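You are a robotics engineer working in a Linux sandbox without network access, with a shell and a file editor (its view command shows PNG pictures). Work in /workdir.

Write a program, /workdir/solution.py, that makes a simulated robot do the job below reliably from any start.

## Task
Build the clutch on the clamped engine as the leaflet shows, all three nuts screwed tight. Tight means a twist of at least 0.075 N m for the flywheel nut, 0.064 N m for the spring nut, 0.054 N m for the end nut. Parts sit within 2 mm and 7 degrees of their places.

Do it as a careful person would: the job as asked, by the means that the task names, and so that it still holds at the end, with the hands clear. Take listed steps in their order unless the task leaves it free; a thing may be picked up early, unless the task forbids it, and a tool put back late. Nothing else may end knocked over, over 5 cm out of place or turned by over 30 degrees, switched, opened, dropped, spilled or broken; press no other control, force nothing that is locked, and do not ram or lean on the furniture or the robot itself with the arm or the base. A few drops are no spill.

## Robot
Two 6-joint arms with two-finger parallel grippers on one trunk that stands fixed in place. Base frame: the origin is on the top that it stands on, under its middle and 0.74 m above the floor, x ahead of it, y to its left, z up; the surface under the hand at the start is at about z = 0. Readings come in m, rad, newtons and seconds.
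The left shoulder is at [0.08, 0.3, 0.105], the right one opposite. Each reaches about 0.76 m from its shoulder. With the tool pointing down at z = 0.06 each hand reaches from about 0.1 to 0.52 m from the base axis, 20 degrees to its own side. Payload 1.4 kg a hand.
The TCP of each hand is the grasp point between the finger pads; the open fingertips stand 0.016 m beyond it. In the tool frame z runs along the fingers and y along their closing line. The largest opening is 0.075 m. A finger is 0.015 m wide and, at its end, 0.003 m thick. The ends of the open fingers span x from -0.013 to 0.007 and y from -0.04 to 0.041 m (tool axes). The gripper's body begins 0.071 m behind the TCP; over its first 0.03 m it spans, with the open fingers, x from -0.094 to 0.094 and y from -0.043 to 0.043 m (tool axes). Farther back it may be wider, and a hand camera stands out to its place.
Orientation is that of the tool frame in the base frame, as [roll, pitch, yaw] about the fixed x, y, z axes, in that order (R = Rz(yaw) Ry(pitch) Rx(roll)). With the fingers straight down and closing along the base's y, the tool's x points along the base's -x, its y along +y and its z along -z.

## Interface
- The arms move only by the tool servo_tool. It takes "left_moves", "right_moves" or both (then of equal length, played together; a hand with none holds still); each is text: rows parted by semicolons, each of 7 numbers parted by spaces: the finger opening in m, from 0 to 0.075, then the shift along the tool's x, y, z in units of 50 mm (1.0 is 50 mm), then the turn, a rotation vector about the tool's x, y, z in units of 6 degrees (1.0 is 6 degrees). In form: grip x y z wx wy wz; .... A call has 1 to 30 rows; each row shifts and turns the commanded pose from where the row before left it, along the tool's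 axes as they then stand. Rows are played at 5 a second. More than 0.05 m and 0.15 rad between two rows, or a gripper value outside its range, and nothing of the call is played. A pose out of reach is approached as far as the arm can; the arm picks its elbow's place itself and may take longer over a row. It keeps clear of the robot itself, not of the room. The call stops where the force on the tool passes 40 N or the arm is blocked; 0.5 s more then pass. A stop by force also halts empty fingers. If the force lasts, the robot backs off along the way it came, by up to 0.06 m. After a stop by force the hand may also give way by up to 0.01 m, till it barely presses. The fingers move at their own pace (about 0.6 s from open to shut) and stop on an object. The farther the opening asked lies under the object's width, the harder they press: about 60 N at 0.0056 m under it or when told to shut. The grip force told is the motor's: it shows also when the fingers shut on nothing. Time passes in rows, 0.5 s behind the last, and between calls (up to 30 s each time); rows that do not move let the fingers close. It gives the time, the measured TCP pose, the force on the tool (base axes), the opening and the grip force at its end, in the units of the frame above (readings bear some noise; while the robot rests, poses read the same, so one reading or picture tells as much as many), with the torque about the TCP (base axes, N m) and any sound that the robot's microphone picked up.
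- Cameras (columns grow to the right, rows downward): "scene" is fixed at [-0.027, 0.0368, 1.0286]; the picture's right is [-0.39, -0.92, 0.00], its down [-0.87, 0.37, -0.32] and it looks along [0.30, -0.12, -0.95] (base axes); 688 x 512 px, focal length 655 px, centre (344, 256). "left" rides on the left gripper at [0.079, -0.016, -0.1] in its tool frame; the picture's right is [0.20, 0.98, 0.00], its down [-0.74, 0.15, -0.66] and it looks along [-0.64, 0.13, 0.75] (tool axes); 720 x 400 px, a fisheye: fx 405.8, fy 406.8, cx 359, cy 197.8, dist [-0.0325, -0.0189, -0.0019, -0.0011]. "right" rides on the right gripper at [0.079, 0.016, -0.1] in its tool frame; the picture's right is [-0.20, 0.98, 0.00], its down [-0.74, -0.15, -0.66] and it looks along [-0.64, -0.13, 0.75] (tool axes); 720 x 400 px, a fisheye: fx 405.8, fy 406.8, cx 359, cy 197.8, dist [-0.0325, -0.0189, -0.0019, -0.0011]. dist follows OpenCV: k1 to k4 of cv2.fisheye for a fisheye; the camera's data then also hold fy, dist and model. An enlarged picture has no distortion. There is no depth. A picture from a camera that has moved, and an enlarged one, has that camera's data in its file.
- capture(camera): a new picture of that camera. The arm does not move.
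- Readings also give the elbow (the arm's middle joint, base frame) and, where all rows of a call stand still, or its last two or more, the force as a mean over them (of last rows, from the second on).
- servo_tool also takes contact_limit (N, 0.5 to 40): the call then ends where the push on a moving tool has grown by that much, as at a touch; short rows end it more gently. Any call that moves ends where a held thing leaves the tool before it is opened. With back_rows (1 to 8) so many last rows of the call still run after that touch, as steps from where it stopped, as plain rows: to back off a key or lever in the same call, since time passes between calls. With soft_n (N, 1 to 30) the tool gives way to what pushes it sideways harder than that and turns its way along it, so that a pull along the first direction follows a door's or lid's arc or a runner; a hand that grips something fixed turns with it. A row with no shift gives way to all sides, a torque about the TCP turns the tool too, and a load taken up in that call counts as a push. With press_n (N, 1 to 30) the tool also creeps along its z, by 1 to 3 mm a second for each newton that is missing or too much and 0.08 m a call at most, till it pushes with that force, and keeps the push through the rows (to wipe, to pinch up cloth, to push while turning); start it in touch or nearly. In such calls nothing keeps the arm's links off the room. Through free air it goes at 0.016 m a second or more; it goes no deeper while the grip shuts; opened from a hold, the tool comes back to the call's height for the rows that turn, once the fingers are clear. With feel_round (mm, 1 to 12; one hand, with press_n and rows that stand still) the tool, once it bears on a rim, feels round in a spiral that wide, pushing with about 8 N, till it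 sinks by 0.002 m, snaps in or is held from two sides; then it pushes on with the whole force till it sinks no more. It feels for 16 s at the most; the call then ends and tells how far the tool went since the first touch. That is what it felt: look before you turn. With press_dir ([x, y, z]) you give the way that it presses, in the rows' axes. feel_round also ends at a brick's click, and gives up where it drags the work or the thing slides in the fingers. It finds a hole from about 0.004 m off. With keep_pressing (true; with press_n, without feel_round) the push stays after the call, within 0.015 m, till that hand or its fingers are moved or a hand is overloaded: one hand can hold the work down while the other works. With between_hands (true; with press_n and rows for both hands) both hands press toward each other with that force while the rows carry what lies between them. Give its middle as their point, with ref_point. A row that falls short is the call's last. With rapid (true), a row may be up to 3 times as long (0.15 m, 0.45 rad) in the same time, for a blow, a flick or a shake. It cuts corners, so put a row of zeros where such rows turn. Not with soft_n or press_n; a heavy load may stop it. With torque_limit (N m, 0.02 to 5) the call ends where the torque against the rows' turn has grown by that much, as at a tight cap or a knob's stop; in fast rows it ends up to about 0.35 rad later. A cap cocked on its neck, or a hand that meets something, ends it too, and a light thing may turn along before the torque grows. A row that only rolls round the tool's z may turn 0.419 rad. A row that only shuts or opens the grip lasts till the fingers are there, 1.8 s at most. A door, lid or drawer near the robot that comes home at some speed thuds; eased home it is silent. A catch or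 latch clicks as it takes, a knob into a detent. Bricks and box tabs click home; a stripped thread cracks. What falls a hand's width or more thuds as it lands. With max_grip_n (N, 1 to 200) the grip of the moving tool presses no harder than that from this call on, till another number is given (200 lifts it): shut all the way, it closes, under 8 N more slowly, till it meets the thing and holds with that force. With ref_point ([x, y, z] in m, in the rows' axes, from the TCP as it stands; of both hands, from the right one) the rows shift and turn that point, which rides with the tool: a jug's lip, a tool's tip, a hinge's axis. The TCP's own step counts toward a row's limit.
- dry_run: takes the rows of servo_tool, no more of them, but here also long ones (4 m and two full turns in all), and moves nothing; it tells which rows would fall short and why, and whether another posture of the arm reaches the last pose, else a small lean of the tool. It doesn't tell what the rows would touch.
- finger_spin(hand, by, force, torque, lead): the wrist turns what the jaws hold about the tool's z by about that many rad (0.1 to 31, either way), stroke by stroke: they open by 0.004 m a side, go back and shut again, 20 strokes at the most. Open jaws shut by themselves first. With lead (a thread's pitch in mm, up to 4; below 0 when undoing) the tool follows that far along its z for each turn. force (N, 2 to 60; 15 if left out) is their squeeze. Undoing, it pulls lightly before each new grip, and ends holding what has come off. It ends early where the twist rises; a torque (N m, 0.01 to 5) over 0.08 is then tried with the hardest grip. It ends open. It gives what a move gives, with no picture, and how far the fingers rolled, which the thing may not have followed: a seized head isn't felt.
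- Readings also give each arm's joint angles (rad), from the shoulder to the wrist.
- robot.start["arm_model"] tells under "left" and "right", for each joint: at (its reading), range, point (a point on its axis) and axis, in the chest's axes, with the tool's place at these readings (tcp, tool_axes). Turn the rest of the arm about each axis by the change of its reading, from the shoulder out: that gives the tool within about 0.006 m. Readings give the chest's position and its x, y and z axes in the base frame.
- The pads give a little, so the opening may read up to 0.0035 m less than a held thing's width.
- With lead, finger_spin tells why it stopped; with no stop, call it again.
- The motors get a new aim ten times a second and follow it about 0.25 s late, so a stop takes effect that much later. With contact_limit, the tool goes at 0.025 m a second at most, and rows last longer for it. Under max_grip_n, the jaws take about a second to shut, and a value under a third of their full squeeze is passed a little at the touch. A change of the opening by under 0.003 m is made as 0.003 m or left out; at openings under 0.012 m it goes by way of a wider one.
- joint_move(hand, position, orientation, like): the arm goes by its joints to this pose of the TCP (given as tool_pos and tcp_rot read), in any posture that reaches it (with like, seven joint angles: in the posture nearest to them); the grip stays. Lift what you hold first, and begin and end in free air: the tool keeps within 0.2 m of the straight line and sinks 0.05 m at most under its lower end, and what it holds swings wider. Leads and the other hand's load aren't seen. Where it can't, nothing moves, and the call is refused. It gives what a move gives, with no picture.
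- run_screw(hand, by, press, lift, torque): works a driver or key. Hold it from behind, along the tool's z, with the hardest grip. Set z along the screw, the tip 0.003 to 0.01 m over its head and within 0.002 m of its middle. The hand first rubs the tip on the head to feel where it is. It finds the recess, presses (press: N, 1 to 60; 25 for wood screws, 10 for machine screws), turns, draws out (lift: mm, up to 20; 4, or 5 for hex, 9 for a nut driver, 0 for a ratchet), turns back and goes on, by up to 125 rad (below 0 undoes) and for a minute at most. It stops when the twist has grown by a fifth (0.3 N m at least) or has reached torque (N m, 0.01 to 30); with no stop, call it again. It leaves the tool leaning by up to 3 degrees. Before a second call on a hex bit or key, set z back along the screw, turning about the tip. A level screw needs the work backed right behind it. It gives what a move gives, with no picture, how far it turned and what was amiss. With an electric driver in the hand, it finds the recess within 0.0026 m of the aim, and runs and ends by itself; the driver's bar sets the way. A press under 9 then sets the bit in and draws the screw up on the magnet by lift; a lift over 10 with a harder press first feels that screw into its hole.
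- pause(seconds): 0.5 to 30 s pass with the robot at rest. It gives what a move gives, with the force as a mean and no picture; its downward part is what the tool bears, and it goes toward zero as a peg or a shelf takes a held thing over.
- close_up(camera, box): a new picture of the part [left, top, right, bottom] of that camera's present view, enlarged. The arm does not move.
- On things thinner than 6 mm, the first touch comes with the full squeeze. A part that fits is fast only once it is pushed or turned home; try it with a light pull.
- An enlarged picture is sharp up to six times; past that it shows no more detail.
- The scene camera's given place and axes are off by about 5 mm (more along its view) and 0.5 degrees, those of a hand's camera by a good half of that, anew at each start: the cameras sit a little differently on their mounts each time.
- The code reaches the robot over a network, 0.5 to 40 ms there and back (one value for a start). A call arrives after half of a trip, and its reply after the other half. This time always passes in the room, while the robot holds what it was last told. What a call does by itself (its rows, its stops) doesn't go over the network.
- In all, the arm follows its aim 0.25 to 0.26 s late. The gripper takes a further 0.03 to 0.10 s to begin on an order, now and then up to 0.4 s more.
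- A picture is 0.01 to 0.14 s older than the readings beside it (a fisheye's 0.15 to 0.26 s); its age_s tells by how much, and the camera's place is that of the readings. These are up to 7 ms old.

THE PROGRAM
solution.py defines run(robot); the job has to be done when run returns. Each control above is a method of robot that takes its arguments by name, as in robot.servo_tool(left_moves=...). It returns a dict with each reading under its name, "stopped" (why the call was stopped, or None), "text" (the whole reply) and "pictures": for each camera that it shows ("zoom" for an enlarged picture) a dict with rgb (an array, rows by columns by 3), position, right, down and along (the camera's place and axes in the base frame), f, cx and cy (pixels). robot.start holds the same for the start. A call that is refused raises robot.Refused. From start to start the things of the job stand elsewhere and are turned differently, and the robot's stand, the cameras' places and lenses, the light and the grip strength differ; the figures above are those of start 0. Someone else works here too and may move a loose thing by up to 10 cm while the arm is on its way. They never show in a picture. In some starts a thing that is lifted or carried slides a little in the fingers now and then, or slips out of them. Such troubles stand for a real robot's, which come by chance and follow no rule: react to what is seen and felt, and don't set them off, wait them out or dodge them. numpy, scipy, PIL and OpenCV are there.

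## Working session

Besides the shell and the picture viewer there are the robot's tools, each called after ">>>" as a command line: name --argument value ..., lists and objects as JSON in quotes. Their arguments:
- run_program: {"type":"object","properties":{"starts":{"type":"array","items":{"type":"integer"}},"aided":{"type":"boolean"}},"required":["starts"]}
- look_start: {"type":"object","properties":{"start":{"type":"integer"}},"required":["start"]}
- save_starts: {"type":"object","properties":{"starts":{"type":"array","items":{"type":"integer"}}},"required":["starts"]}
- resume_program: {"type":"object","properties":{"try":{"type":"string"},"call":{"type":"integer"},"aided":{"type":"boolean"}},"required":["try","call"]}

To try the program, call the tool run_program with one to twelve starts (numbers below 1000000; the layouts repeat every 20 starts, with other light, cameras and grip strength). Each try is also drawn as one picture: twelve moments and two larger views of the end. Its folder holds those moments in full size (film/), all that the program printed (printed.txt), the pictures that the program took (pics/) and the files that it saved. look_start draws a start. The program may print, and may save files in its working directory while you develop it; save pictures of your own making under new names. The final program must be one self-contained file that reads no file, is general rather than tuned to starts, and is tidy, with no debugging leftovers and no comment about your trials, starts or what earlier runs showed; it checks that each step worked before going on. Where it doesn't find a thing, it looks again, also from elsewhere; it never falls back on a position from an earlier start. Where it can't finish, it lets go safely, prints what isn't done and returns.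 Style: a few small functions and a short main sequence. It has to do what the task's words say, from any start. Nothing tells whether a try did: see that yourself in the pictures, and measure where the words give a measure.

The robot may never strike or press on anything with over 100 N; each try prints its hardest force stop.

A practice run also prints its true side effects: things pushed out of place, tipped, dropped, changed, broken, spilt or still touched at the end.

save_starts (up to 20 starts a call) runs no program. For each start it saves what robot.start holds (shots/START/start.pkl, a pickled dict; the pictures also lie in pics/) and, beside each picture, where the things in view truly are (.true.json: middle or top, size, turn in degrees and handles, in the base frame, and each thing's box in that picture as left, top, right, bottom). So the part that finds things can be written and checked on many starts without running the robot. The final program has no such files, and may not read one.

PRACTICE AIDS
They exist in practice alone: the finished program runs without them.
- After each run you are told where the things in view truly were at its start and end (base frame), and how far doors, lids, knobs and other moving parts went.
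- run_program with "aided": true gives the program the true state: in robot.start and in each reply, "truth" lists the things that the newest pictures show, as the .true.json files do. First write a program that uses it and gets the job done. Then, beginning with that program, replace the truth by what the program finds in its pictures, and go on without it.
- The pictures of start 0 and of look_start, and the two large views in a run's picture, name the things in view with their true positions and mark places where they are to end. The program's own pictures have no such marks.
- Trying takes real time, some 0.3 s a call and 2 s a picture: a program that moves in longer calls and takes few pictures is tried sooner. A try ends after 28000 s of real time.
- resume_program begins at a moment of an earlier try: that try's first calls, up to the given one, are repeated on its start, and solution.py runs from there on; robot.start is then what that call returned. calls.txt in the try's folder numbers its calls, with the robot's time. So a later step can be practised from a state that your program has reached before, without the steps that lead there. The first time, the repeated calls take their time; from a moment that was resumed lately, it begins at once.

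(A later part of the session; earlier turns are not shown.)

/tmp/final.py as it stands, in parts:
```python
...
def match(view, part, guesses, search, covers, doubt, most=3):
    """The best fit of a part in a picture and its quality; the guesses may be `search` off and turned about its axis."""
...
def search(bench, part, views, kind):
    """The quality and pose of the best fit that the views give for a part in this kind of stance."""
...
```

```bash
cd /workdir; W=190 ./lg 037_start61 'STATE 10' | head -90
```

```text
[697 1325] STATE 10 call 697 real 979 cpu 94
[699 1328] end nut grip 0.37 lean 10 open 0.03 [0.   0.   0.04]
[702 1335]   inspect 0.76 0.66 [-3.58  4.56  0.35 -0.7  -0.68 -0.01] <err 0.1 3.5 -0.3 yaw 0 z17 t0>
[706 1340]   inspect 0.71 0.57 [-0.2  -1.42  1.35  0.68  1.05 -0.01] <err -0.1 2.0 1.0 yaw 0 z17 t0>
[709 1344]   at [-0.24 -0.36  0.54  0.3  -0.09  0.08] [0.6 1.2 0.5]
[713 1349]   held 0.85 [ 0.62 -0.58  0.28 -0.42 -0.81 -0.  ] y 0.09 0.014 <err 0.0 2.4 2.1 yaw 0 z51 t1>
[717 1356]   held 0.89 [-0.02  0.01 -0.01  0.3   0.31 -0.01] y 0.08 0.014 <err 1.2 -0.3 -0.6 yaw 0 z148 t1>
[718 1356]   engine 0.87 [-0.03  0.46  0.01 -0.09  0.02 -0.  ]
[718 1356]   off [-0.57  0.93 -0.98 -0.21  0.14  0.07] <err 1.0 0.1 -0.6 yaw 0 z148 t1>
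[720 1358]   engine 0.87 [ 0.07  0.04 -0.12 -0.    0.06 -0.04]
[720 1358]   off [-0.17 -0.24  0.13 -0.01  0.04 -0.01] <err 0.7 -0.1 -0.5 yaw 0 z149 t0>
[721 1360]   pressed 0.0 143.6 144.2 [3.8 3.  4.5] <err 0.9 0.3 -0.8 yaw 0 z145 t0> at [-1.27  0.04]
[724 1362]   engine 0.86 [-0.06 -0.16 -0.04  0.01 -0.13  0.02]
[725 1362]   on shaft end nut 0 0.23 0.06 [ -3.91  -3.64 145.95  -1.09  -0.68 -28.09] z 141.0 <err 69.0 9.0 141.0 yaw 0 z0 t0>
[725 1362]   on shaft end nut 0.279 0.23 0.05 [ -1.68  -1.59 150.4   -2.65  21.41 -28.21] z 149.5 <err 69.0 9.0 149.5 yaw 0 z0 t0>
[726 1362]   on shaft end nut 0 0.23 0.05 [ -0.02  -1.47 141.    -0.67  -2.74 -28.  ] z 140.3 <err 69.0 9.0 140.3 yaw 0 z0 t0>
[726 1362]   on shaft end nut 0.279 0.37 0.01 [ -3.35  -0.81 135.05   2.17  -4.14 -27.48] z 130.9 <err 69.0 9.0 130.9 yaw 0 z0 t0>
[728 1366]   engine 0.89 [ 1.66 -0.75 -0.01  0.15  0.07  2.27]
[729 1366]   on shaft end nut 0 0.17 0.05 [ -0.41  -2.11 141.42  -0.27  -0.73 -28.12] z 139.1 <err 69.0 9.0 139.1 yaw 0 z0 t0>
[729 1366]   on shaft end nut 0.279 0.29 0.05 [  1.13   2.42 137.71  28.     1.79 -28.38] z 137.7 <err 69.0 9.0 137.7 yaw 0 z0 t0>
[730 1366]   on shaft end nut 0 0.21 0.05 [ -0.73  -4.36 143.84   0.34  -1.34 -28.07] z 139.1 <err 69.0 9.0 139.1 yaw 0 z0 t0>
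[730 1366]   on shaft end nut 0.279 0.3 0.05 [  0.89   2.   138.2   26.     2.51 -28.26] z 137.9 <err 69.0 9.0 137.9 yaw 0 z0 t0>
[732 1371]   engine 0.42 [-0.81  0.58 -1.05 -0.37 -0.29 -0.86]
[733 1371]   on shaft end nut 0 0.22 0.06 [ -3.55  -2.7  143.15  -0.74   0.21 -28.15] z 140.5 <err 69.0 9.0 140.5 yaw 0 z0 t0>
[733 1371]   on shaft end nut 0.279 0.45 0.02 [ -5.64   2.28 142.95  -0.14 -25.03 -28.47] z 132.7 <err 69.0 9.0 132.7 yaw 0 z0 t0>
[734 1371]   on shaft end nut 0 0.21 0.02 [  0.    -3.77 137.37  -1.88  -1.19 -28.  ] z 138.7 <err 69.0 9.0 138.7 yaw 0 z0 t0>
[734 1371]   on shaft end nut 0.279 0.42 0.02 [ -5.7    2.35 142.72  -0.12 -23.85 -28.46] z 132.5 <err 69.0 9.0 132.5 yaw 0 z0 t0>
[734 1371] TROUBLE the end nut is not on the shaft <z0 y-153 t0>
[780 1447] chart [-0.05  0.01  0.  ] (np.float64(-0.35699999999999993), np.float64(0.3460000000000007)) [254. -80.   0.   0.   0.   9.] [ -81.86 -162.57    0.      0.      0.    -30.75] [-65
[780 1447] found end nut standing 0.88 [-68.21  -8.57   4.22] <err 0.8 0.4 -0.8 yaw 0 z0 t0>
[780 1447] end nut grip 0.62 lean 10 open 0.03 [0.   0.   0.06]
[783 1462]   engine 0.88 [ 0.61 -0.73 -0.58 -0.08  0.15  0.27]
[784 1462]   inspect 0.81 0.75 [-1.15 -0.07  1.15  0.95  0.62 -0.02] <err -0.3 0.3 0.4 yaw 0 z0 t0>
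[788 1467]   inspect 0.88 0.8 [ 0.16 -0.34  0.14 -0.23  0.23 -0.01] <err -0.2 -0.0 0.5 yaw 0 z0 t0>
[790 1469]   at [ 0.14 -0.08 -0.41  0.11  0.15 -0.13] [-1.2 -0.9  0.8]
[794 1475]   held 0.84 [ 0.39  0.55 -0.29 -0.09 -0.45 -0.01] y 0.1 0.014 <err 1.2 -0.0 -0.2 yaw 0 z52 t1>
[798 1484]   held 0.92 [-0.09  0.05  0.06  0.38  0.33 -0.  ] y 0.16 0.014 <err 0.9 0.0 -0.5 yaw 0 z147 t1>
[799 1484]   engine 0.88 [-0.11  0.58 -0.4  -0.04  0.11 -0.11]
[799 1484]   off [ 0.06 -0.62 -1.54 -0.31  0.19 -0.12] <err 0.6 0.5 -0.1 yaw 0 z147 t1>
[802 1488]   engine 0.87 [-0.04 -1.39  0.6   0.04  0.04  0.22]
[802 1488]   off [ 0.69 -0.52  0.24  0.   -0.06 -0.2 ] <err 1.1 0.2 -0.4 yaw 0 z149 t0>
[805 1491]   engine 0.87 [-0.02  0.1  -0.2  -0.04 -0.05  0.  ]
[805 1491]   off [ 0.01 -0.3   0.48 -0.07 -0.06  0.02] <err 0.8 0.8 -0.1 yaw 0 z149 t0>
[806 1492]   pressed 0.0 143.6 143.4 [0.6 1.5 2.1] <err -0.8 -0.7 -0.6 yaw 0 z144 t0> at [-1.03 -0.14]
[809 1495]   engine 0.88 [ 0.23 -0.21 -0.32 -0.02  0.01  0.06]
[810 1495]   on shaft end nut 0 0.88 0.82 [  0.81   0.2  143.24  -0.09  -0.08 -43.21] z 144.0 <err 0.0 0.0 0.0 yaw 0 z144 t0>
[816 1512]   stroke 1.7 0 29 0.081 None 0.014 24.5 yaw -97 [  0.12  -0.06 146.45] [  0.45  -0.56 146.63] 147.0 <z143 y-47 t0>
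[822 1532]   stroke 1.7 0 29 0.081 None 0.014 28.1 yaw -97 [ -0.65  -0.25 146.53] [  0.6   -1.   145.95] 146.6 <z143 y124 t0>
[829 1552]   stroke 1.7 0 29 0.081 None 0.014 28.6 yaw -97 [  0.38   0.01 146.28] [  0.88  -0.87 145.75] 146.2 <z142 y-74 t0>
[836 1575]   stroke 1.7 0 29 0.081 None 0.014 28.2 yaw -97 [ -0.61  -0.08 145.63] [  1.26  -1.37 144.95] 145.7 <z142 y92 t0>
[843 1596]   stroke 1.7 0 29 0.081 None 0.014 28.0 yaw -97 [ -0.65   0.06 144.65] [  1.16  -1.47 144.09] 145.3 <z141 y-98 t0>
[851 1620]   stroke 1.7 0 29 0.081 None 0.014 28.5 yaw -97 [ -0.21  -0.26 145.15] [  1.02  -1.23 144.53] 144.9 <z141 y68 t0>
[858 1643]   stroke 1.7 0 29 0.081 None 0.014 28.8 yaw -97 [ -0.3   -0.27 144.56] [  0.62  -1.3  143.55] 144.4 <z141 y-124 t0>
[865 1665]   stroke 1.7 0 29 0.081 None 0.014 28.8 yaw -97 [  0.22   0.84 144.31] [  0.89  -1.28 143.86] 144.0 <z140 y41 t0>
[872 1686]   stroke 1.7 0 29 0.081 None 0.014 28.1 yaw -97 [ -0.21  -0.17 144.46] [  0.59  -0.63 143.49] 143.6 <z140 y-149 t0>
[879 1707]   stroke 1.7 0 29 0.081 None 0.014 28.1 yaw -96 [ -0.37   0.01 142.4 ] [  0.29  -0.71 141.92] 143.1 <z139 y14 t0>
[885 1729]   stroke 1.7 0 29 0.081 None 0.014 28.5 yaw -97 [ -0.06   0.54 143.72] [  0.67  -1.07 143.01] 142.7 <z139 y-178 t0>
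[892 1747]   STOP stopped in row 7 (right hand): the torque grew by the amount asked; the commanded pose is now the measured one right joints allow a turn about the tool's z of: [3.142, -1.2
[892 1747]   stroke 1.7 0 29 0.081 row 7  0.014 28.2 yaw 54 [ -0.98  -0.29 142.31] [  0.73   0.54 142.41] 142.3 <z139 y147 t0>
[899 1757]   STOP stopped in row 3 (right hand): the torque grew by the amount asked; the commanded pose is now the measured one right joints allow a turn about the tool's z of: [3.665, -0.5
[899 1757]   stroke 1.7 0 29 0.081 row 3  0.014 28.5 yaw 92 [ -0.58  -0.68 141.18] [  0.51  -0.39 142.17] 141.8 <z139 y149 t0>
[902 1762]   engine 0.91 [-0.19  0.63 -0.06 -0.17 -0.06 -2.33]
[903 1762]   on shaft end nut 0 0.85 0.88 [  0.96   0.03 138.3    0.03  -0.51 -43.19] z 139.3 <err 0.0 0.0 0.3 yaw 0 z139 t0>
[903 1762] STATE 11 call 903 real 1238 cpu 116
[906 1769] DONE
```

```bash
cd /workdir; for f in runs/03[0-7]_*/log.txt; do awk -v f=$f '/STATE 10/{p=1} p&&/ off /{o=$0} p&&/pressed/{sub(/.*off/,"",o); s=$0; sub(/.*pressed/,"",s); print substr(f,6,12), s, "||", substr(o,1,22)} p&&/TROUBLE/{print "   " $0}' $f; done | cut -c1-170
```

```text
030_start1/l  0 143.6 143.2 [-2.3 -0.6 -0.9] <err 1.0 0.2 -0.8 yaw 0 z144 t0> ||  [ 0.21  0.26  1.09  0
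030_start15/  0 143.6 143.5 [ 1.7 -0.2  1.6] <err 0.7 0.4 -0.5 yaw 0 z144 t0> ||  [-1.23  0.52 -0.2   0
030_start2/l  0 143.6 143.3 [2.4 0.6 0.9] <err 0.1 -0.2 -0.7 yaw 0 z144 t0> ||  [-0.29 -0.1  -1.77  0
030_start4/l  0 143.6 143.6 [2.  1.4 2. ] <err 0.4 0.8 -0.5 yaw 0 z144 t0> ||  [ 0.46  0.27  0.83  0
030_start5/l  0 143.6 143.7 [-1.2  0.7  1.1] <err 0.9 0.3 -0.3 yaw 0 z144 t0> ||  [-1.09  0.37 -0.23  0
030_start6/l  0 143.6 143.4 [2.1 1.2 4. ] <err 0.5 0.1 -0.6 yaw 0 z144 t0> ||  [-0.07  0.7   0.08  0
032_start10/  0 143.6 143.8 [1.7 1.5 3. ] <err 0.2 0.5 -0.2 yaw 0 z144 t0> ||  [-0.24 -0.19 -0.38  0
032_start13/  0 143.6 143.3 [1.9 0.8 1.3] <err 0.5 0.4 -0.7 yaw 0 z144 t0> ||  [ 0.03 -0.1   1.01  0
032_start14/  0 143.6 144.7 [0.1 1.2 2.5] <err 0.6 0.0 -1.3 yaw 0 z145 t1> ||  [-0.41 -0.05 -0.94  0
032_start16/  0 143.6 143.5 [3.2 0.6 4.1] <err 0.6 0.1 -0.5 yaw 0 z144 t0> ||  [-0.28 -0.3  -0.13  0
032_start7/l  0 143.6 144.0 [1.5 1.4 1.2] <err 0.6 0.6 -0.0 yaw 0 z144 t0> ||  [ 0.29 -0.16 -0.21 -0
034_start11/  0 143.6 143.8 [2.4 2.  3.6] <err 0.8 0.5 -0.2 yaw 0 z144 t0> ||  [-0.22 -0.24  0.27 -0
034_start18/  0 143.6 144.2 [1.  1.4 3.1] <err -0.1 0.5 0.2 yaw 0 z144 t0> ||  [-0.23  0.44  0.82  0
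034_start3/l  0 143.6 143.3 [-1.  -0.1  1.6] <err 0.8 0.0 -0.7 yaw 0 z144 t0> ||  [ 0.23 -0.39 -1.2   0
034_start7/l  0 143.6 144.1 [1.7 1.3 3.4] <err 0.8 0.6 0.1 yaw 0 z144 t0> ||  [ 0.21  0.32 -0.05  0
034_start8/l  0 143.6 144.1 [1.4 1.5 3. ] <err 0.8 0.2 0.1 yaw 0 z144 t0> ||  [ 0.46 -0.11 -0.47 -0
034_start9/l  0 143.6 143.0 [1.7 1.2 3.1] <err 0.7 0.4 -1.0 yaw 0 z144 t0> ||  [ 0.25  0.53 -0.69 -0
036_start104  0.0 143.6 143.6 [3.  0.9 3.1] <err 1.0 0.6 -0.4 yaw 0 z144 t0> at [1.18 0.01] ||  [0.03 0.39 0.23 0.05 
036_start20/  0.0 143.6 143.5 [3.4 0.7 2.5] <err 0.8 0.6 -0.5 yaw 0 z144 t0> at [0.99 0.04] ||  [-0.23  0.12  0.83 -0
036_start39/  0.0 143.6 143.2 [2.  2.8 2.7] <err 0.8 0.7 -0.8 yaw 0 z144 t0> at [ 1.06 -0.1 ] ||  [-0.14 -0.08 -0.57 -0
036_start52/  0.0 143.6 143.4 [0.9 0.6 2.6] <err 0.7 -0.4 -0.6 yaw 0 z144 t0> at [ 0.47 -0.69] ||  [ 0.76 -1.03  0.49 -0
036_start61/  0.0 143.6 143.5 [2.2 1.6 2.2] <err 0.6 0.8 -0.5 yaw 0 z144 t0> at [0.96 0.36] ||  [ 0.32  0.01  0.24  0
036_start82/  0.0 143.6 143.3 [0.2 1.1 0. ] <err 0.2 -0.7 -0.7 yaw 0 z144 t0> at [-0.26 -0.71] ||  [-0.23 -0.42  0.17 -0
037_start0/l  0.0 143.6 143.6 [2.6 1.1 3.5] <err 0.4 -0.3 -0.4 yaw 0 z144 t0> at [ 0.17 -0.49] ||  [-0.37  0.13  0.4   0
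037_start17/  0.0 143.6 143.3 [5.  2.7 4.2] <err 0.1 0.3 -0.7 yaw 0 z144 t0> at [0.23 0.19] ||  [0.31 0.33 0.27 0.26 
037_start23/  0.0 143.6 143.1 [1.4 1.1 4.8] <err 1.1 0.3 -0.9 yaw 0 z144 t0> at [ 1.16 -0.26] ||  [-0.17 -0.14 -0.16 -0
037_start46/  0.0 143.6 142.8 [-3.7 -1.3 -2.9] <err 0.1 -0.5 -1.2 yaw 0 z144 t0> at [-0.14 -0.46] ||  [-0.43  0.09  0.55  0
037_start61/  0.0 143.6 144.2 [3.8 3.  4.5] <err 0.9 0.3 -0.8 yaw 0 z145 t0> at [-1.27  0.04] ||  [-0.17 -0.24  0.13 -0
   [734 1371] TROUBLE the end nut is not on the shaft <z0 y-153 t0>
037_start61/  0.0 143.6 143.4 [0.6 1.5 2.1] <err -0.8 -0.7 -0.6 yaw 0 z144 t0> at [-1.03 -0.14] ||  [ 0.01 -0.3   0.48 -0
037_start75/  0.0 143.6 143.0 [ 1.2 -0.1  2.5] <err 0.6 0.9 -1.0 yaw 0 z144 t0> at [0.96 0.45] ||  [ 0.18  0.21  0.84  0
037_start90/  0.0 143.6 143.9 [0.3 1.4 2.2] <err 0.5 0.3 -0.1 yaw 0 z144 t0> at [ 0.59 -0.09] ||  [ 0.07  0.08 -0.16  0
```

```bash
cd /workdir; W=200 ./lg 037_start90 'STATE 04' | sed -n '1,/STATE 05/p' | grep -v "engine 0\|STOP"; W=200 ./lg 037_start0 'STATE 05' | sed -n '1,/STATE 06/p' | grep -v "engine 0\|STOP" | head -20
```

```text
[334 653] STATE 04 call 334 real 529 cpu 57
[342 658] yellow clutch shoe grip 1.14 lean 20 open 0.043 [0.   0.   0.04]
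[346 668]   inspect 0.99 0.69 [-1.59 -2.25  0.28 -0.13  0.15  0.29] <err 1.0 -2.4 -0.1 yaw 0 z17 t0>
[350 673]   inspect 0.99 0.68 [ 0.21 -0.09 -0.37 -0.07 -0.1   0.1 ] <err 1.2 -2.3 -0.5 yaw 0 z17 t0>
[353 677]   at [ 0.4  -0.03  0.5   0.19  0.17 -0.04] [-0.6  0.  -0.4]
[357 681]   held 0.92 [-0.23 -0.46 -0.38 -0.18  0.36 -0.67] y 0.1 0.026 <err 0.9 -2.6 -0.4 yaw -1 z52 t0>
[362 693]   held 0.77 [ 0.1   0.6   0.52  0.52 -0.11  0.43] y 0.2 0.026 <err -0.7 1.1 0.3 yaw 0 z148 t0>
[363 693]   off [-1.84  1.66  0.41  0.71  0.28  0.02] <err -0.2 0.4 0.2 yaw 0 z148 t0>
[366 698]   off [ 0.47 -0.88  0.15 -0.21 -0.09  0.43] <err -0.5 -0.1 -0.0 yaw 0 z148 t1>
[368 699]   off [-0.21 -0.34  0.35  0.12  0.07 -0.04] <err 0.2 0.3 0.2 yaw -0 z148 t0>
[369 701]   pressed 0.0 138.9 137.8 [1.4 1.3 1.4] <err 0.1 0.2 0.2 yaw -0 z137 t0> at [0.16 0.05]
[370 703]   pressed 0.0 115.5 113.8 [2.2 1.3 1.3] <err -0.2 0.3 0.2 yaw 0 z113 t0> at [0.02 0.36]
[373 705]   held 0.74 [-0.04  0.07  0.02 -0.03  0.14 -0.26] y 0.16 0.026 <err 0.6 -0.2 -0.2 yaw -0 z115 t0>
[374 705]   off [ 0.76  0.08 -0.03 -0.17 -0.09 -0.02] <err 0.2 -0.1 -0.1 yaw -0 z115 t0>
[375 707]   pressed 0.0 106.0 107.9 [ 0.6 -0.4  0.5] <err -0.5 0.1 0.3 yaw -0 z108 t1> at [1.12 0.56]
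[376 708]   pressed 0.0 105.5 107.1 [0.8 0.6 2.1] <err -0.7 0.4 0.5 yaw -0 z107 t1> at [1.16 0.92]
[379 710]   held 0.76 [-0.01 -0.09 -0.04 -0.15  0.1   0.04] y 0.15 0.026 <err -0.1 -0.1 0.3 yaw -0 z107 t0>
[380 710]   off [-0.32  0.1   1.51 -0.17  0.05  0.02] <err 0.3 -0.1 0.4 yaw 0 z107 t0>
[381 712]   pressed 0.0 97.0 102.8 [-2.  -1.  -0.8] <err -0.0 0.2 0.2 yaw 0 z102 t0> at [0.16 0.2 ]
[383 718]   pressed 1.8 97.0 101.4 [-0.8 -1.1  4.3] <err 0.5 0.2 -0.2 yaw 0 z101 t1> at [ 2.   -0.08]
[385 724]   pressed 3.5 97.0 101.4 [-2.2 -0.5  3.1] <err 0.5 0.2 -0.2 yaw 0 z101 t1> at [ 1.99 -0.08]
[387 726]   held 0.7 [ 0.02  0.28  0.2   0.87 -0.11  0.37] y 0.17 0.026 <err -0.3 -0.4 0.1 yaw -0 z149 t1>
[389 726]   key blue flywheel True 0.78 0.53 [ 0.09  0.54 94.17] change -2 <err 0.0 -1.0 -0.1 yaw 0 z86 t0>
[393 732]   held 0.75 [-0.07 -0.35 -0.28 -0.45  0.12 -0.46] y 0.11 0.026 <err 0.3 -0.5 -0.3 yaw -1 z148 t1>
[394 732]   off [-0.68 -1.35 -0.1  -0.47  0.19 -0.62] <err -0.3 0.3 -0.3 yaw -1 z148 t1>
[396 734]   off [ 0.03  0.82  0.47  0.14 -0.29  0.12] <err -0.0 0.2 0.3 yaw 0 z149 t0>
[397 736]   pressed 0.0 138.9 135.8 [ 1.7 -0.3 -0.4] <err -1.1 1.0 0.2 yaw 0 z136 t0> at [0.58 0.85]
[398 738]   pressed 0.0 115.5 113.1 [1.8 0.8 1.8] <err -0.6 0.3 0.5 yaw 0 z113 t0> at [ 0.49 -0.02]
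[401 740]   held 0.74 [ 0.07  0.2   0.15 -0.02  0.05  0.19] y 0.18 0.026 <err -1.1 0.4 0.2 yaw 0 z114 t0>
[402 740]   off [-1.67  0.31 -0.56 -0.1   0.15  0.09] <err -0.3 -0.4 0.3 yaw 0 z114 t0>
[405 744]   off [ 0.25  0.67 -0.52  0.23 -0.12 -0.16] <err -0.3 0.3 0.4 yaw -0 z115 t0>
[406 745]   pressed 0.0 106.0 106.1 [ 1.7 -0.8  0.6] <err -0.4 0.8 0.5 yaw -0 z105 t0> at [0.97 0.2 ]
[407 746]   pressed 0.0 105.5 105.7 [ 1.1 -0.5  1. ] <err -0.2 0.5 0.1 yaw -0 z105 t0> at [ 0.92 -0.17]
[410 748]   held 0.76 [-0.01 -0.11 -0.04 -0.33 -0.1   0.19] y 0.16 0.026 <err -0.4 0.8 0.6 yaw -0 z106 t1>
[411 748]   off [-0.74 -0.58  0.59 -0.54  0.3   0.03] <err -0.3 0.5 0.5 yaw 0 z106 t1>
[414 752]   off [-0.16 -0.09  0.39  0.09  0.16 -0.01] <err 0.2 0.1 0.3 yaw -0 z106 t0>
[415 753]   pressed 0.0 97.0 101.4 [2.2 1.8 6.5] <err 0.0 -0.0 -0.2 yaw -0 z101 t0> at [1.43 0.05]
[417 759]   pressed 1.8 97.0 101.3 [ 0.2 -0.6  4.3] <err 0.2 0.5 -0.3 yaw 0 z101 t1> at [1.93 0.34]
[419 765]   pressed 3.5 97.0 101.3 [-1.9 -1.4  3.6] <err 0.0 0.5 -0.3 yaw 0 z101 t1> at [1.79 0.46]
[421 768]   held 0.77 [-0.05 -0.04 -0.06  0.5   0.16 -0.38] y 0.12 0.026 <err -0.2 0.7 0.0 yaw -1 z150 t0>
[423 768]   key blue flywheel True 0.77 0.53 [-0.01  0.2  94.28] change -2 <err 0.0 -1.0 -0.1 yaw 0 z86 t0>
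[427 773]   held 0.73 [-0.01 -0.02 -0.02 -0.02  0.27 -0.14] y 0.12 0.026 <err -0.3 0.5 0.3 yaw -0 z148 t0>
[428 773]   off [ 0.41 -1.44 -0.56  0.19 -0.08 -0.04] <err -0.3 0.5 0.2 yaw -0 z148 t0>
[430 775]   off [ 0.66 -0.71 -0.32  0.1   0.04 -0.04] <err 0.4 0.8 -0.5 yaw -0 z148 t0>
[433 778]   off [-1.99  1.07  0.25  0.17  0.12 -0.37] <err -0.1 0.8 0.0 yaw -0 z149 t0>
[435 780]   off [-0.28  0.19  0.11 -0.14 -0.17 -0.12] <err 0.3 0.8 -0.1 yaw -0 z148 t1>
[436 781]   pressed 0.0 138.9 136.5 [3.1 0.5 2.3] <err -0.7 0.9 -0.1 yaw -1 z136 t1> at [-0.59  0.35]
[437 783]   pressed 0.0 115.5 113.8 [2.6 1.2 1.3] <err -0.3 0.9 0.2 yaw -1 z114 t1> at [-0.26  0.14]
[440 785]   held 0.76 [ 0.06  0.19  0.13 -0.   -0.02  0.47] y 0.18 0.026 <err 0.1 -0.2 -0.4 yaw -0 z115 t0>
[441 785]   off [ 0.95  0.44  0.04  0.03 -0.05  0.82] <err 0.0 -0.4 -0.1 yaw -0 z115 t0>
[444 789]   off [ 0.27 -0.12  0.04  0.05  0.05 -0.04] <err -0.3 0.1 -0.1 yaw -0 z115 t0>
[445 790]   pressed 0.0 106.0 105.3 [1.2 2.5 2.3] <err 1.5 -1.1 -0.3 yaw -0 z105 t0> at [ 0.41 -1.84]
[446 791]   pressed 0.0 105.5 105.4 [ 0.8 -0.3  1. ] <err 1.2 -0.8 -0.2 yaw -0 z105 t0> at [ 0.38 -1.41]
[449 793]   held 0.76 [ 0.02 -0.01  0.01 -0.28 -0.13  0.16] y 0.19 0.026 <err 0.3 -0.4 -0.4 yaw 0 z105 t0>
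[450 793]   off [ 0.09 -1.08 -0.   -0.21  0.11  0.28] <err -0.1 0.1 -0.1 yaw 0 z105 t0>
[452 795]   off [ 0.84 -0.18 -0.12 -0.07 -0.06  0.21] <err 0.1 0.2 -0.2 yaw 0 z105 t0>
[455 798]   off [-0.32  0.45 -0.31  0.19  0.05  0.02] <err 0.2 0.5 0.6 yaw 0 z105 t0>
[456 800]   pressed 0.0 97.0 102.6 [-0.1  1.6  5.3] <err -0.6 0.3 -0.0 yaw -0 z102 t0> at [-0.16 -0.79]
[458 806]   pressed 1.8 97.0 101.5 [1.3 0.8 4.9] <err 0.7 0.2 -0.1 yaw 0 z101 t1> at [ 1.45 -0.9 ]
[460 812]   pressed 3.5 97.0 98.2 [-0.4  0.4  1.3] <err 0.6 0.2 0.6 yaw 0 z98 t1> at [ 0.64 -0.28]
[461 812]   held 0.72 [ 0.02  0.06  0.03  0.13 -0.16 -0.  ] y 0.2 0.026 <err 0.6 0.1 0.6 yaw 0 z98 t1>
[465 815]   on shaft yellow clutch shoe 0 0.76 0.23 [  0.59   0.34  97.27   0.48  -0.11 175.62] z 97.6 <err -1.0 0.0 1.0 yaw 1 z97 t0>
[465 815]   on shaft yellow clutch shoe 0.279 0.76 0.23 [  0.59   0.33  97.28   0.52  -0.07 175.65] z 97.6 <err -1.0 0.0 1.0 yaw 1 z97 t0>
[465 815] STATE 05 call 465 real 698 cpu 73
[476 948] STATE 05 call 476 real 825 cpu 161
[478 953] clutch spring grip 0.95 lean 11 open 0.034 [0.   0.   0.06]
[481 962]   inspect 0.94 0.6 [ 3.46 -1.33  0.8   3.57  2.61 -0.  ] <err 0.5 1.4 0.9 yaw 0 z0 t0>
[485 967]   inspect 0.88 0.7 [ 1.31 -0.85  0.3   0.32 -0.14  0.  ] <err 1.8 0.5 1.2 yaw 0 z0 t0>
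[490 974]   at [ 0.69  1.22 -4.95 -0.45  0.07 -0.03] [-0.4  1.2  9. ]
[491 977] TROUBLE the fingers do not get round the clutch spring <z0 y-136 t0>
[491 977] clutch spring grip 0.85 lean 9 open 0.034 [0.   0.   0.05]
[494 981]   inspect 0.93 0.48 [-0.08 -1.63 -0.03 -0.01  0.07  0.  ] <err 1.7 -1.2 1.2 yaw 0 z0 t0>
[498 986]   inspect 0.92 0.44 [-0.34  0.21 -0.06  0.27  0.16  0.  ] <err 1.4 -1.0 1.1 yaw 0 z0 t0>
[501 990]   at [-0.43  0.06  0.83 -0.11  0.14  0.24] [0.5 0.3 1.6]
[505 997]   held 0.88 [-1.18  3.23 -1.08 -0.53 -0.84  0.  ] y -0.07 0.017 <err 0.5 -1.1 0.0 yaw 0 z45 t1>
[509 1006]   held 0.78 [-0.83  0.32  0.22 -1.27 -1.14 -0.  ] y 0.01 0.017 <err 2.1 0.4 -2.1 yaw 0 z146 t1>
[510 1006]   off [-0.6   2.34 -4.35  0.03 -0.47  0.64] <err 1.9 1.1 -2.5 yaw 0 z146 t1>
[513 1009]   off [-0.77  0.08  0.01  0.12  0.07 -0.11] <err 2.4 0.5 -2.1 yaw 0 z151 t0>
[514 1011]   pressed 0.0 138.9 136.4 [1.2 0.7 0.4] <err 2.1 1.2 -2.1 yaw 0 z139 t0> at [0.19 0.17]
[515 1013]   pressed 0.0 115.5 112.4 [2.  0.8 1. ] <err 2.3 1.0 -2.1 yaw 0 z114 t0> at [ 0.18 -0.17]
[518 1015]   held 0.76 [-0.36  0.16  0.52 -0.48 -0.33 -0.  ] y 0.01 0.017 <err 2.1 1.2 -2.0 yaw 0 z115 t0>
[519 1015]   off [-0.4  -1.13 -2.7  -0.12  0.03 -0.1 ] <err 2.5 0.9 -2.7 yaw 0 z115 t0>
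[521 1017]   off [ 0.39 -0.69  0.5  -0.   -0.28 -0.09] <err 1.8 0.8 -2.5 yaw 0 z118 t0>
[524 1020]   off [-0.26 -0.75  1.04 -0.08 -0.02 -0.2 ] <err 2.4 1.3 -2.0 yaw 0 z119 t0>
```

```bash
cd /workdir; for f in runs/03[67]_*/log.txt; do awk -v f=$f '/ grip /{part=$3 $4} / off /{o=$0; st=""} /STOP/{st=$0} /pressed/{ s=$0; sub(/.*pressed/,"",s); split(s,a," "); if ((part ~ /pressure|yellow/) && a[2]<101) {sub(/.*off/,"",o); sub(/.*STOP/,"",st); gsub(/<err|yaw/,"",s); print substr(f,6,11), substr(part,1,4), s, "||", substr(o,1,20), substr(st,1,60); o=""; st=""} }' $f; done | grep -v 036_start17 | cut -c1-200 | awk '!/036_start61/ || ++n<10'; grep -A1 "^\[381 " runs/037_start90/log.txt | cut -c1-500
```

```text
036_start10 pres  0.0 96.9 96.0 [2.  0.4 2.8]  0.9 -0.5 0.4  -0 z96 t1> at [ 1.07 -0.04] ||  [ 0.95 -0.55 -0.95  
036_start10 yell  0.0 97.0 97.9 [1.3 1.1 1.8]  0.6 1.0 0.3  -0 z98 t0> at [1.05 0.52] ||  [-0.91 -0.41 -0.3   
036_start20 pres  0.0 96.4 95.4 [0.2 0.3 1.1]  0.3 0.7 -0.2  -1 z95 t1> at [-0.24  0.98] ||  [-0.31 -0.13  0.07  
036_start20 yell  0.0 97.0 102.2 [2.5 1.6 7.2]  -0.6 0.4 -0.4  -0 z102 t1> at [-0.84 -0.18] ||  [-0.68  0.25  0.57  
036_start20 yell  1.8 97.0 102.2 [3.  2.  7.4]  -0.7 0.5 -0.4  0 z102 t1> at [-0.83 -0.02] ||  
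036_start20 yell  3.5 97.0 102.3 [2.1 0.9 6.5]  -0.9 0.8 -0.3  0 z102 t0> at [-0.78  0.31] ||  
036_start20 yell  0.0 97.0 102.5 [1.8 0.2 7. ]  -0.3 0.3 -0.1  0 z102 t1> at [-0.09  0.41] ||  [-1.14  0.65  0.44  
036_start20 yell  1.8 97.0 102.5 [2.2 1.1 7.2]  -0.1 -0.0 -0.1  0 z102 t1> at [-0.09  0.05] ||  
036_start20 yell  3.5 97.0 102.6 [2.7 2.3 6.9]  0.3 -0.5 -0.0  -0 z102 t1> at [ 0.01 -0.57] ||  
036_start20 yell  0.0 97.0 102.0 [2.  0.9 4.9]  0.3 -1.0 -0.6  -0 z102 t0> at [-0.05  1.21] ||  [-0.32 -0.08 -0.46  
036_start20 yell  1.8 97.0 101.8 [2.1 1.  4.8]  0.6 -1.4 -0.8  -0 z102 t1> at [0.03 0.74] ||  
036_start20 yell  3.5 97.0 101.0 [2.3 1.7 4.9]  0.5 -0.2 -0.6  1 z101 t0> at [-0.04  0.95] ||  
036_start20 yell  0.0 97.0 98.0 [-0.2  0.8  1.3]  0.3 -0.8 -0.6  0 z98 t0> at [ 0.74 -1.36] ||  [ 0.33  0.05 -0.45  
036_start39 pres  0.0 96.0 96.3 [0.6 1.2 2.9]  -0.2 0.2 -0.3  -0 z96 t0> at [ 0.72 -0.44] ||  [ 0.4   0.25  0.5   
036_start39 pres  0.0 95.0 94.1 [0.8 1.4 1.5]  0.3 0.2 -0.5  -0 z94 t1> at [-0.4 -0.8] ||  
036_start39 yell  0.0 97.0 97.2 [2.6 2.5 1.9]  -0.5 -0.1 -0.4  4 z97 t0> at [ 0.3  -0.38] ||  [ 0.48  0.01  0.05  
036_start52 pres  0.0 96.0 98.0 [1.2 1.2 1.9]  0.4 0.7 -0.6  -1 z93 t19> at [0.66 0.41] ||  [-0.08 -0.01 -0.67  
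036_start52 pres  0.0 96.0 98.0 [1.43 0.01 2.41]  0.4 0.7 -0.6  -1 z93 t19> at [0.66 0.41] ||  
036_start52 pres  0.0 97.8 97.1 [0.1 0.3 0.5]  0.4 0.3 -0.5  -0 z97 t0> at [0.52 0.01] ||  [-0.44 -0.03  0.04  
036_start52 yell  0.0 97.0 96.8 [1.  0.2 1.2]  -0.1 -0.3 0.2  0 z97 t0> at [-0.2  -0.24] ||  [-0.08 -0.39 -0.05  
036_start61 pres  0.0 97.0 100.9 [2.9 1.7 7.2]  0.0 1.1 -0.7  0 z100 t2> at [-0.74  0.65] ||  [ 0.23 -0.15  0.03  
036_start61 pres  1.8 97.0 100.8 [1.5 0.6 5.1]  0.1 1.2 -0.8  0 z100 t3> at [-0.62  0.67] ||  
036_start61 pres  3.5 97.0 100.7 [ 0.2 -0.2  3.2]  0.3 1.1 0.1  -0 z100 t3> at [-0.5   0.48] ||  
036_start61 pres  0.0 96.7 100.2 [2.7 0.5 5. ]  0.2 -0.4 -0.4  -1 z98 t7> at [-0.89  0.06] ||  [-0.03  0.08  0.49  
036_start61 pres  1.8 96.7 100.3 [4.3 2.8 4.4]  0.6 -0.7 -0.3  -1 z98 t8> at [-0.74 -0.37] ||  
036_start61 pres  3.5 96.7 96.5 [1.1 0.8 1.2]  0.3 -0.5 -0.1  -1 z94 t8> at [0.51 0.29] ||  
036_start61 pres  0.0 96.0 97.0 [3.8 2.6 0.8]  0.1 0.9 -0.6  -0 z97 t1> at [ 0.02 -0.13] ||  [ 0.18  0.06 -0.27  
036_start61 pres  0.0 95.9 96.5 [ 1.4  0.7 -0.1]  -0.0 0.8 -0.1  -0 z96 t1> at [-0.11 -0.17] ||  
036_start61 yell  0.0 97.0 102.3 [2.4 1.8 6.3]  -0.0 0.3 -0.3  -0 z102 t1> at [0.19 0.3 ] ||  [-0.22 -0.23  1.31  
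036_start82 pres  0.0 96.0 99.4 [2.4 1.6 4. ]  -0.0 0.3 -0.2  0 z97 t11> at [1.52 0.57] ||  [ 0.16  0.14  0.65  
036_start82 pres  1.8 96.0 99.2 [1.2 0.1 3.5]  0.1 0.1 -0.4  0 z97 t11> at [1.49 0.36] ||  
036_start82 pres  3.5 96.0 99.1 [-0.9  0.   1.6]  0.5 -0.4 -0.5  -0 z97 t12> at [ 1.58 -0.31] ||  
036_start82 pres  0.0 97.4 96.9 [ 1.4 -0.2  1.4]  0.4 0.2 0.3  -0 z97 t0> at [ 0.47 -0.03] ||  [-0.31 -0.35  0.3   
036_start82 yell  0.0 97.0 96.7 [1.9 0.8 1.3]  -0.5 1.5 0.1  0 z97 t1> at [-0.13  0.72] ||  [-0.2   0.68 -0.56  
037_start0/ pres  0.0 96.4 101.1 [2.9 2.6 4.8]  0.6 -0.3 -0.5  0 z101 t1> at [-0.48 -0.06] ||  [-0.56  0.66  0.22  
037_start0/ pres  1.8 96.4 96.8 [-0.2 -0.1  1.1]  0.4 0.3 0.2  0 z96 t1> at [-0.04 -0.77] ||  
037_start0/ yell  0.0 97.0 97.3 [1.3 1.6 2.6]  0.3 -0.5 -0.3  -0 z97 t0> at [-0.04 -0.56] ||  [-0.37  0.17 -1.06  
037_start17 pres  0.0 96.1 96.1 [0.1 0.3 1.1]  0.5 -0.7 -0.5  -0 z96 t0> at [-0.   -0.89] ||  [ 0.13 -0.15  0.02  
037_start17 yell  0.0 97.0 97.0 [-0.4  0.2  0.5]  -0.1 -0.0 -0.6  -0 z97 t0> at [-0.07  0.1 ] ||  [-0.45  0.18 -0.09  
037_start23 pres  0.0 96.5 95.4 [1.8 1.2 2.7]  0.3 0.2 -0.2  0 z96 t0> at [0.34 0.02] ||  [ 0.29 -0.25 -0.19  
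037_start23 yell  0.0 97.0 97.2 [2.4 0.8 2.6]  0.2 0.3 -0.4  -0 z97 t1> at [0.29 0.17] ||  [0.32 0.33 0.65 0.0 
037_start46 pres  0.0 96.4 97.0 [3.3 1.1 2.2]  -0.7 0.6 0.4  0 z97 t0> at [0.57 0.33] ||  [ 0.49 -0.15  0.43  
037_start46 yell  0.0 97.0 97.2 [0.7 0.7 2.5]  0.6 0.1 -0.4  -0 z98 t0> at [ 0.55 -0.19] ||  [ 0.16  0.12  0.16  
037_start61 pres  0.0 96.2 95.1 [-1.9 -2.7 -0.5]  -0.7 0.5 -0.5  0 z95 t0> at [-0.33  0.8 ] ||  [-0.35  0.31  0.58  
037_start61 yell  0.0 97.0 100.9 [3.  2.2 3.8]  0.4 -0.7 -0.7  0 z101 t0> at [ 1.32 -0.5 ] ||  [ 0.2   0.34 -0.52  
037_start61 yell  1.8 97.0 97.0 [0.  0.  0.5]  0.0 0.2 -0.6  -0 z97 t0> at [ 0.99 -0.4 ] ||  
037_start75 pres  0.0 97.6 98.0 [1.3 0.7 0.2]  0.5 0.5 0.4  -1 z97 t2> at [0.67 0.2 ] ||  [-0.04  0.37  0.17  
037_start75 yell  0.0 97.0 98.2 [ 0.  -0.1  2.4]  -0.2 0.2 0.6  -1 z98 t0> at [ 0.77 -0.2 ] ||  [ 0.49 -0.24  0.67  
037_start90 pres  0.0 98.0 101.3 [1.3 0.2 3.9]  0.9 -0.0 -0.3  0 z101 t2> at [-0.05  0.01] ||  [-0.25  0.22  0.08  
037_start90 pres  1.8 98.0 97.0 [ 0.3  0.3 -0.7]  -0.3 0.9 -0.6  -0 z97 t2> at [1.11 0.24] ||  
037_start90 yell  0.0 97.0 102.8 [-2.  -1.  -0.8]  -0.0 0.2 0.2  0 z102 t0> at [0.16 0.2 ] ||  [-0.32  0.1   1.51   stopped in row 4 (right hand): the force on the tool change
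037_start90 yell  1.8 97.0 101.4 [-0.8 -1.1  4.3]  0.5 0.2 -0.2  0 z101 t1> at [ 2.   -0.08] ||  
037_start90 yell  3.5 97.0 101.4 [-2.2 -0.5  3.1]  0.5 0.2 -0.2  0 z101 t1> at [ 1.99 -0.08] ||  
037_start90 yell  0.0 97.0 101.4 [2.2 1.8 6.5]  0.0 -0.0 -0.2  -0 z101 t0> at [1.43 0.05] ||  [-0.16 -0.09  0.39  
037_start90 yell  1.8 97.0 101.3 [ 0.2 -0.6  4.3]  0.2 0.5 -0.3  0 z101 t1> at [1.93 0.34] ||  
037_start90 yell  3.5 97.0 101.3 [-1.9 -1.4  3.6]  0.0 0.5 -0.3  0 z101 t1> at [1.79 0.46] ||  
037_start90 yell  0.0 97.0 102.6 [-0.1  1.6  5.3]  -0.6 0.3 -0.0  -0 z102 t0> at [-0.16 -0.79] ||  [-0.32  0.45 -0.31  
037_start90 yell  1.8 97.0 101.5 [1.3 0.8 4.9]  0.7 0.2 -0.1  0 z101 t1> at [ 1.45 -0.9 ] ||  
037_start90 yell  3.5 97.0 98.2 [-0.4  0.4  1.3]  0.6 0.2 0.6  0 z98 t1> at [ 0.64 -0.28] ||  
[381 712]   STOP stopped in row 4 (right hand): the force on the tool changed by as much as was asked; the commanded pose now lies on the row's line, as far along as the tool got right joints allow a turn about the tool's z of: [2.967, -1.222] | stopped in row 4 (right hand): the force on the tool changed by as much as was asked; the commanded pose now lies on the row's line, as far along as the tool got
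[381 712]   pressed 0.0 97.0 102.8 [-2.  -1.  -0.8] <err -0.0 0.2 0.2 yaw 0 z102 t0> at [0.16 0.2 ]
[383 718]   pressed 1.8 97.0 101.4 [-0.8 -1.1  4.3] <err 0.5 0.2 -0.2 yaw 0 z101 t1> at [ 2.   -0.08]
```

```bash
cd /workdir; cat > /tmp/s4.py <<'EOF'
import glob,re,numpy as np
for f in sorted(glob.glob('/workdir/runs/03[0-9]_*/log.txt')):
    part=None;n=0;out=[]
    for l in open(f):
        m=re.match(r'\[\d+ \d+\] (.*) grip ',l)
        if m: part=m.group(1); n=0
        m=re.search(r'^\[(\d+) .*held (\S+) \[(.*?)\]',l)
        if m:
            v=np.array(m.group(3).split(),float); n+=1
            if n==2 and (np.linalg.norm(v[:3])>1.5 or np.abs(v[3:5]).max()>4): out.append(f'{part[-8:]}@{m.group(1)} {v.round(1).tolist()}')
        if 'TROUBLE' in l: out.append(l.strip()[:80])
    print(f.split('/')[-2],out)
EOF
./py /tmp/s4.py | cut -c1-420
```

```text
030_start1 []
030_start15 ['[107 181] TROUBLE the blue flywheel is no longer in the fingers <z0 y-161 t0>', '[166 281] TROUBLE something is in the way to the blue flywheel <z0 y-161 t0>', '[619 1267] TROUBLE something is in the way to the two-speed clutch bell <z0 y-10', '[624 1275] TROUBLE something is in the way to the two-speed clutch bell <z0 y-10']
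030_start2 ['h spring@366 [3.4, 1.0, -3.8, 0.5, -3.2, 0.0]']
030_start4 ['[467 924] TROUBLE something is in the way to the spring nut <z17 y-108 t0>', '[578 1226] TROUBLE the two-speed clutch bell is not where it was <z0 y-153 t0>']
030_start5 ['[361 730] TROUBLE there is no way to grip the clutch spring <z9 y4 t0>', '[418 824] TROUBLE there is no way to grip the clutch spring <z9 y4 t0>', '[513 1001] TROUBLE there is no way to grip the clutch spring <z9 y4 t0>', '[630 1201] TROUBLE the clutch spring was not found <z9 y4 t0>']
030_start6 ['[91 175] TROUBLE the blue flywheel is not where it was <z0 y90 t0>', 'h spring@451 [3.4, -1.6, -3.8, -0.6, -3.0, -0.0]']
032_start10 ['[156 273] TROUBLE the flywheel nut is not where it was <z0 y-60 t0>', 'h spring@418 [2.1, 1.3, -1.9, -0.3, -0.6, 0.0]']
032_start11 ['[317 633] TROUBLE the pressure plate is not on the shaft <z94 y69 t19>', '[378 758] TROUBLE the pressure plate is not where it was <z94 y69 t19>', '[446 898] TROUBLE the pressure plate is not where it was <z94 y69 t19>', '[502 1005] TROUBLE the pressure plate is not where it was <z94 y69 t19>', '[559 1133] TROUBLE the pressure plate is not where it was <z94 y69 t19>', '[613 1212] TROUBLE there is no way
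032_start13 []
032_start14 ['flywheel@114 [-0.1, 0.3, -2.0, 1.2, 0.4, 0.4]', 'h spring@391 [1.2, 2.1, -1.2, 1.2, 1.3, -0.0]']
032_start16 []
032_start7 ['[196 387] TROUBLE the flywheel nut is not where it was <z-2 y-132 t94>', '[268 567] TROUBLE the flywheel nut is not where it was <z-2 y-132 t94>', '[344 744] TROUBLE the flywheel nut is not where it was <z-2 y-132 t94>', '[536 1005] TROUBLE something is in the way to the flywheel nut <z0 y-134 t0>', '[870 1630] TROUBLE the spring nut is not tight yet <z117 y49 t0>', '[896 1689] TROUBLE the spring nut is 
032_start8 ['ring nut@408 [-0.7, -0.1, 0.3, -0.8, 5.4, 0.0]', '[470 961] TROUBLE the spring nut is not tight yet <z116 y28 t0>', '[496 1024] TROUBLE the spring nut is not tight yet <z115 y150 t0>', 'tch bell@545 [0.3, -0.5, -1.4, -1.4, -0.7, 3.5]', '[692 1341] TROUBLE the small pinion is not on the shaft <z131 y155 t23>', '[738 1408] TROUBLE there is no way to grip the small pinion <z132 y154 t0>', '[792 1503] TROUBL
033_start8 []
034_start11 ['[99 168] TROUBLE the blue flywheel is not where it was <z0 y106 t0>', 'h spring@443 [2.5, 1.1, -1.8, 0.4, 0.5, -0.0]']
034_start17 ['[386 773] TROUBLE the pressure plate does not go on the shaft <z102 y-99 t1>', '[485 955] TROUBLE row 1 steps farther than a row can; nothing moved <z101 y-98 t', '[546 1080] TROUBLE row 1 steps farther than a row can; nothing moved <z102 y-98 ', '[608 1204] TROUBLE row 1 steps farther than a row can; nothing moved <z102 y-98 ', '[689 1361] TROUBLE row 1 steps farther than a row can; nothing moved <z100
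034_start18 []
034_start3 ['h spring@407 [0.8, 1.7, -1.3, -0.1, -0.3, 0.0]', 'tch bell@574 [-0.1, 0.2, -2.9, -1.2, 0.6, 0.0]']
034_start7 []
034_start8 ['[132 238] TROUBLE the flywheel nut is not where it was <z-2 y-117 t95>']
034_start9 ['[127 211] TROUBLE there is no way to grip the flywheel nut <z7 y-152 t95>']
035_start17 []
036_start104 ['heel nut@246 [-1.3, -2.1, 2.4, -0.2, -3.2, -3.9]', 'h spring@475 [2.6, 0.1, -2.1, 0.1, -1.6, 0.0]']
036_start17 []
036_start20 ['h spring@532 [1.9, -0.7, -1.5, -3.5, 1.0, 0.0]']
036_start39 ['h spring@423 [1.3, 1.1, -1.4, -0.2, 0.3, 0.0]']
036_start52 []
036_start61 ['s collet@92 [-0.3, 0.3, -0.1, 3.3, 5.3, -0.0]']
036_start82 ['h spring@427 [2.8, 1.2, -3.4, 1.1, 0.3, 0.0]']
037_start0 ['[110 193] TROUBLE the blue flywheel is not where it was <z0 y-106 t0>', 'heel nut@248 [-2.5, 1.1, 2.7, -1.6, -1.0, 0.2]', '[491 977] TROUBLE the fingers do not get round the clutch spring <z0 y-136 t0>']
037_start17 []
037_start23 ['h spring@395 [1.4, 2.6, -2.0, 1.4, -1.9, 0.1]']
037_start46 ['h spring@413 [1.8, -1.1, -2.5, -0.7, -0.1, 0.0]']
037_start61 ['[734 1371] TROUBLE the end nut is not on the shaft <z0 y-153 t0>']
037_start75 ['h spring@423 [1.5, 1.2, -1.0, 1.4, 0.9, -0.0]']
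037_start90 ['h spring@486 [2.3, 1.6, -2.2, -0.0, -0.2, 0.0]']
```

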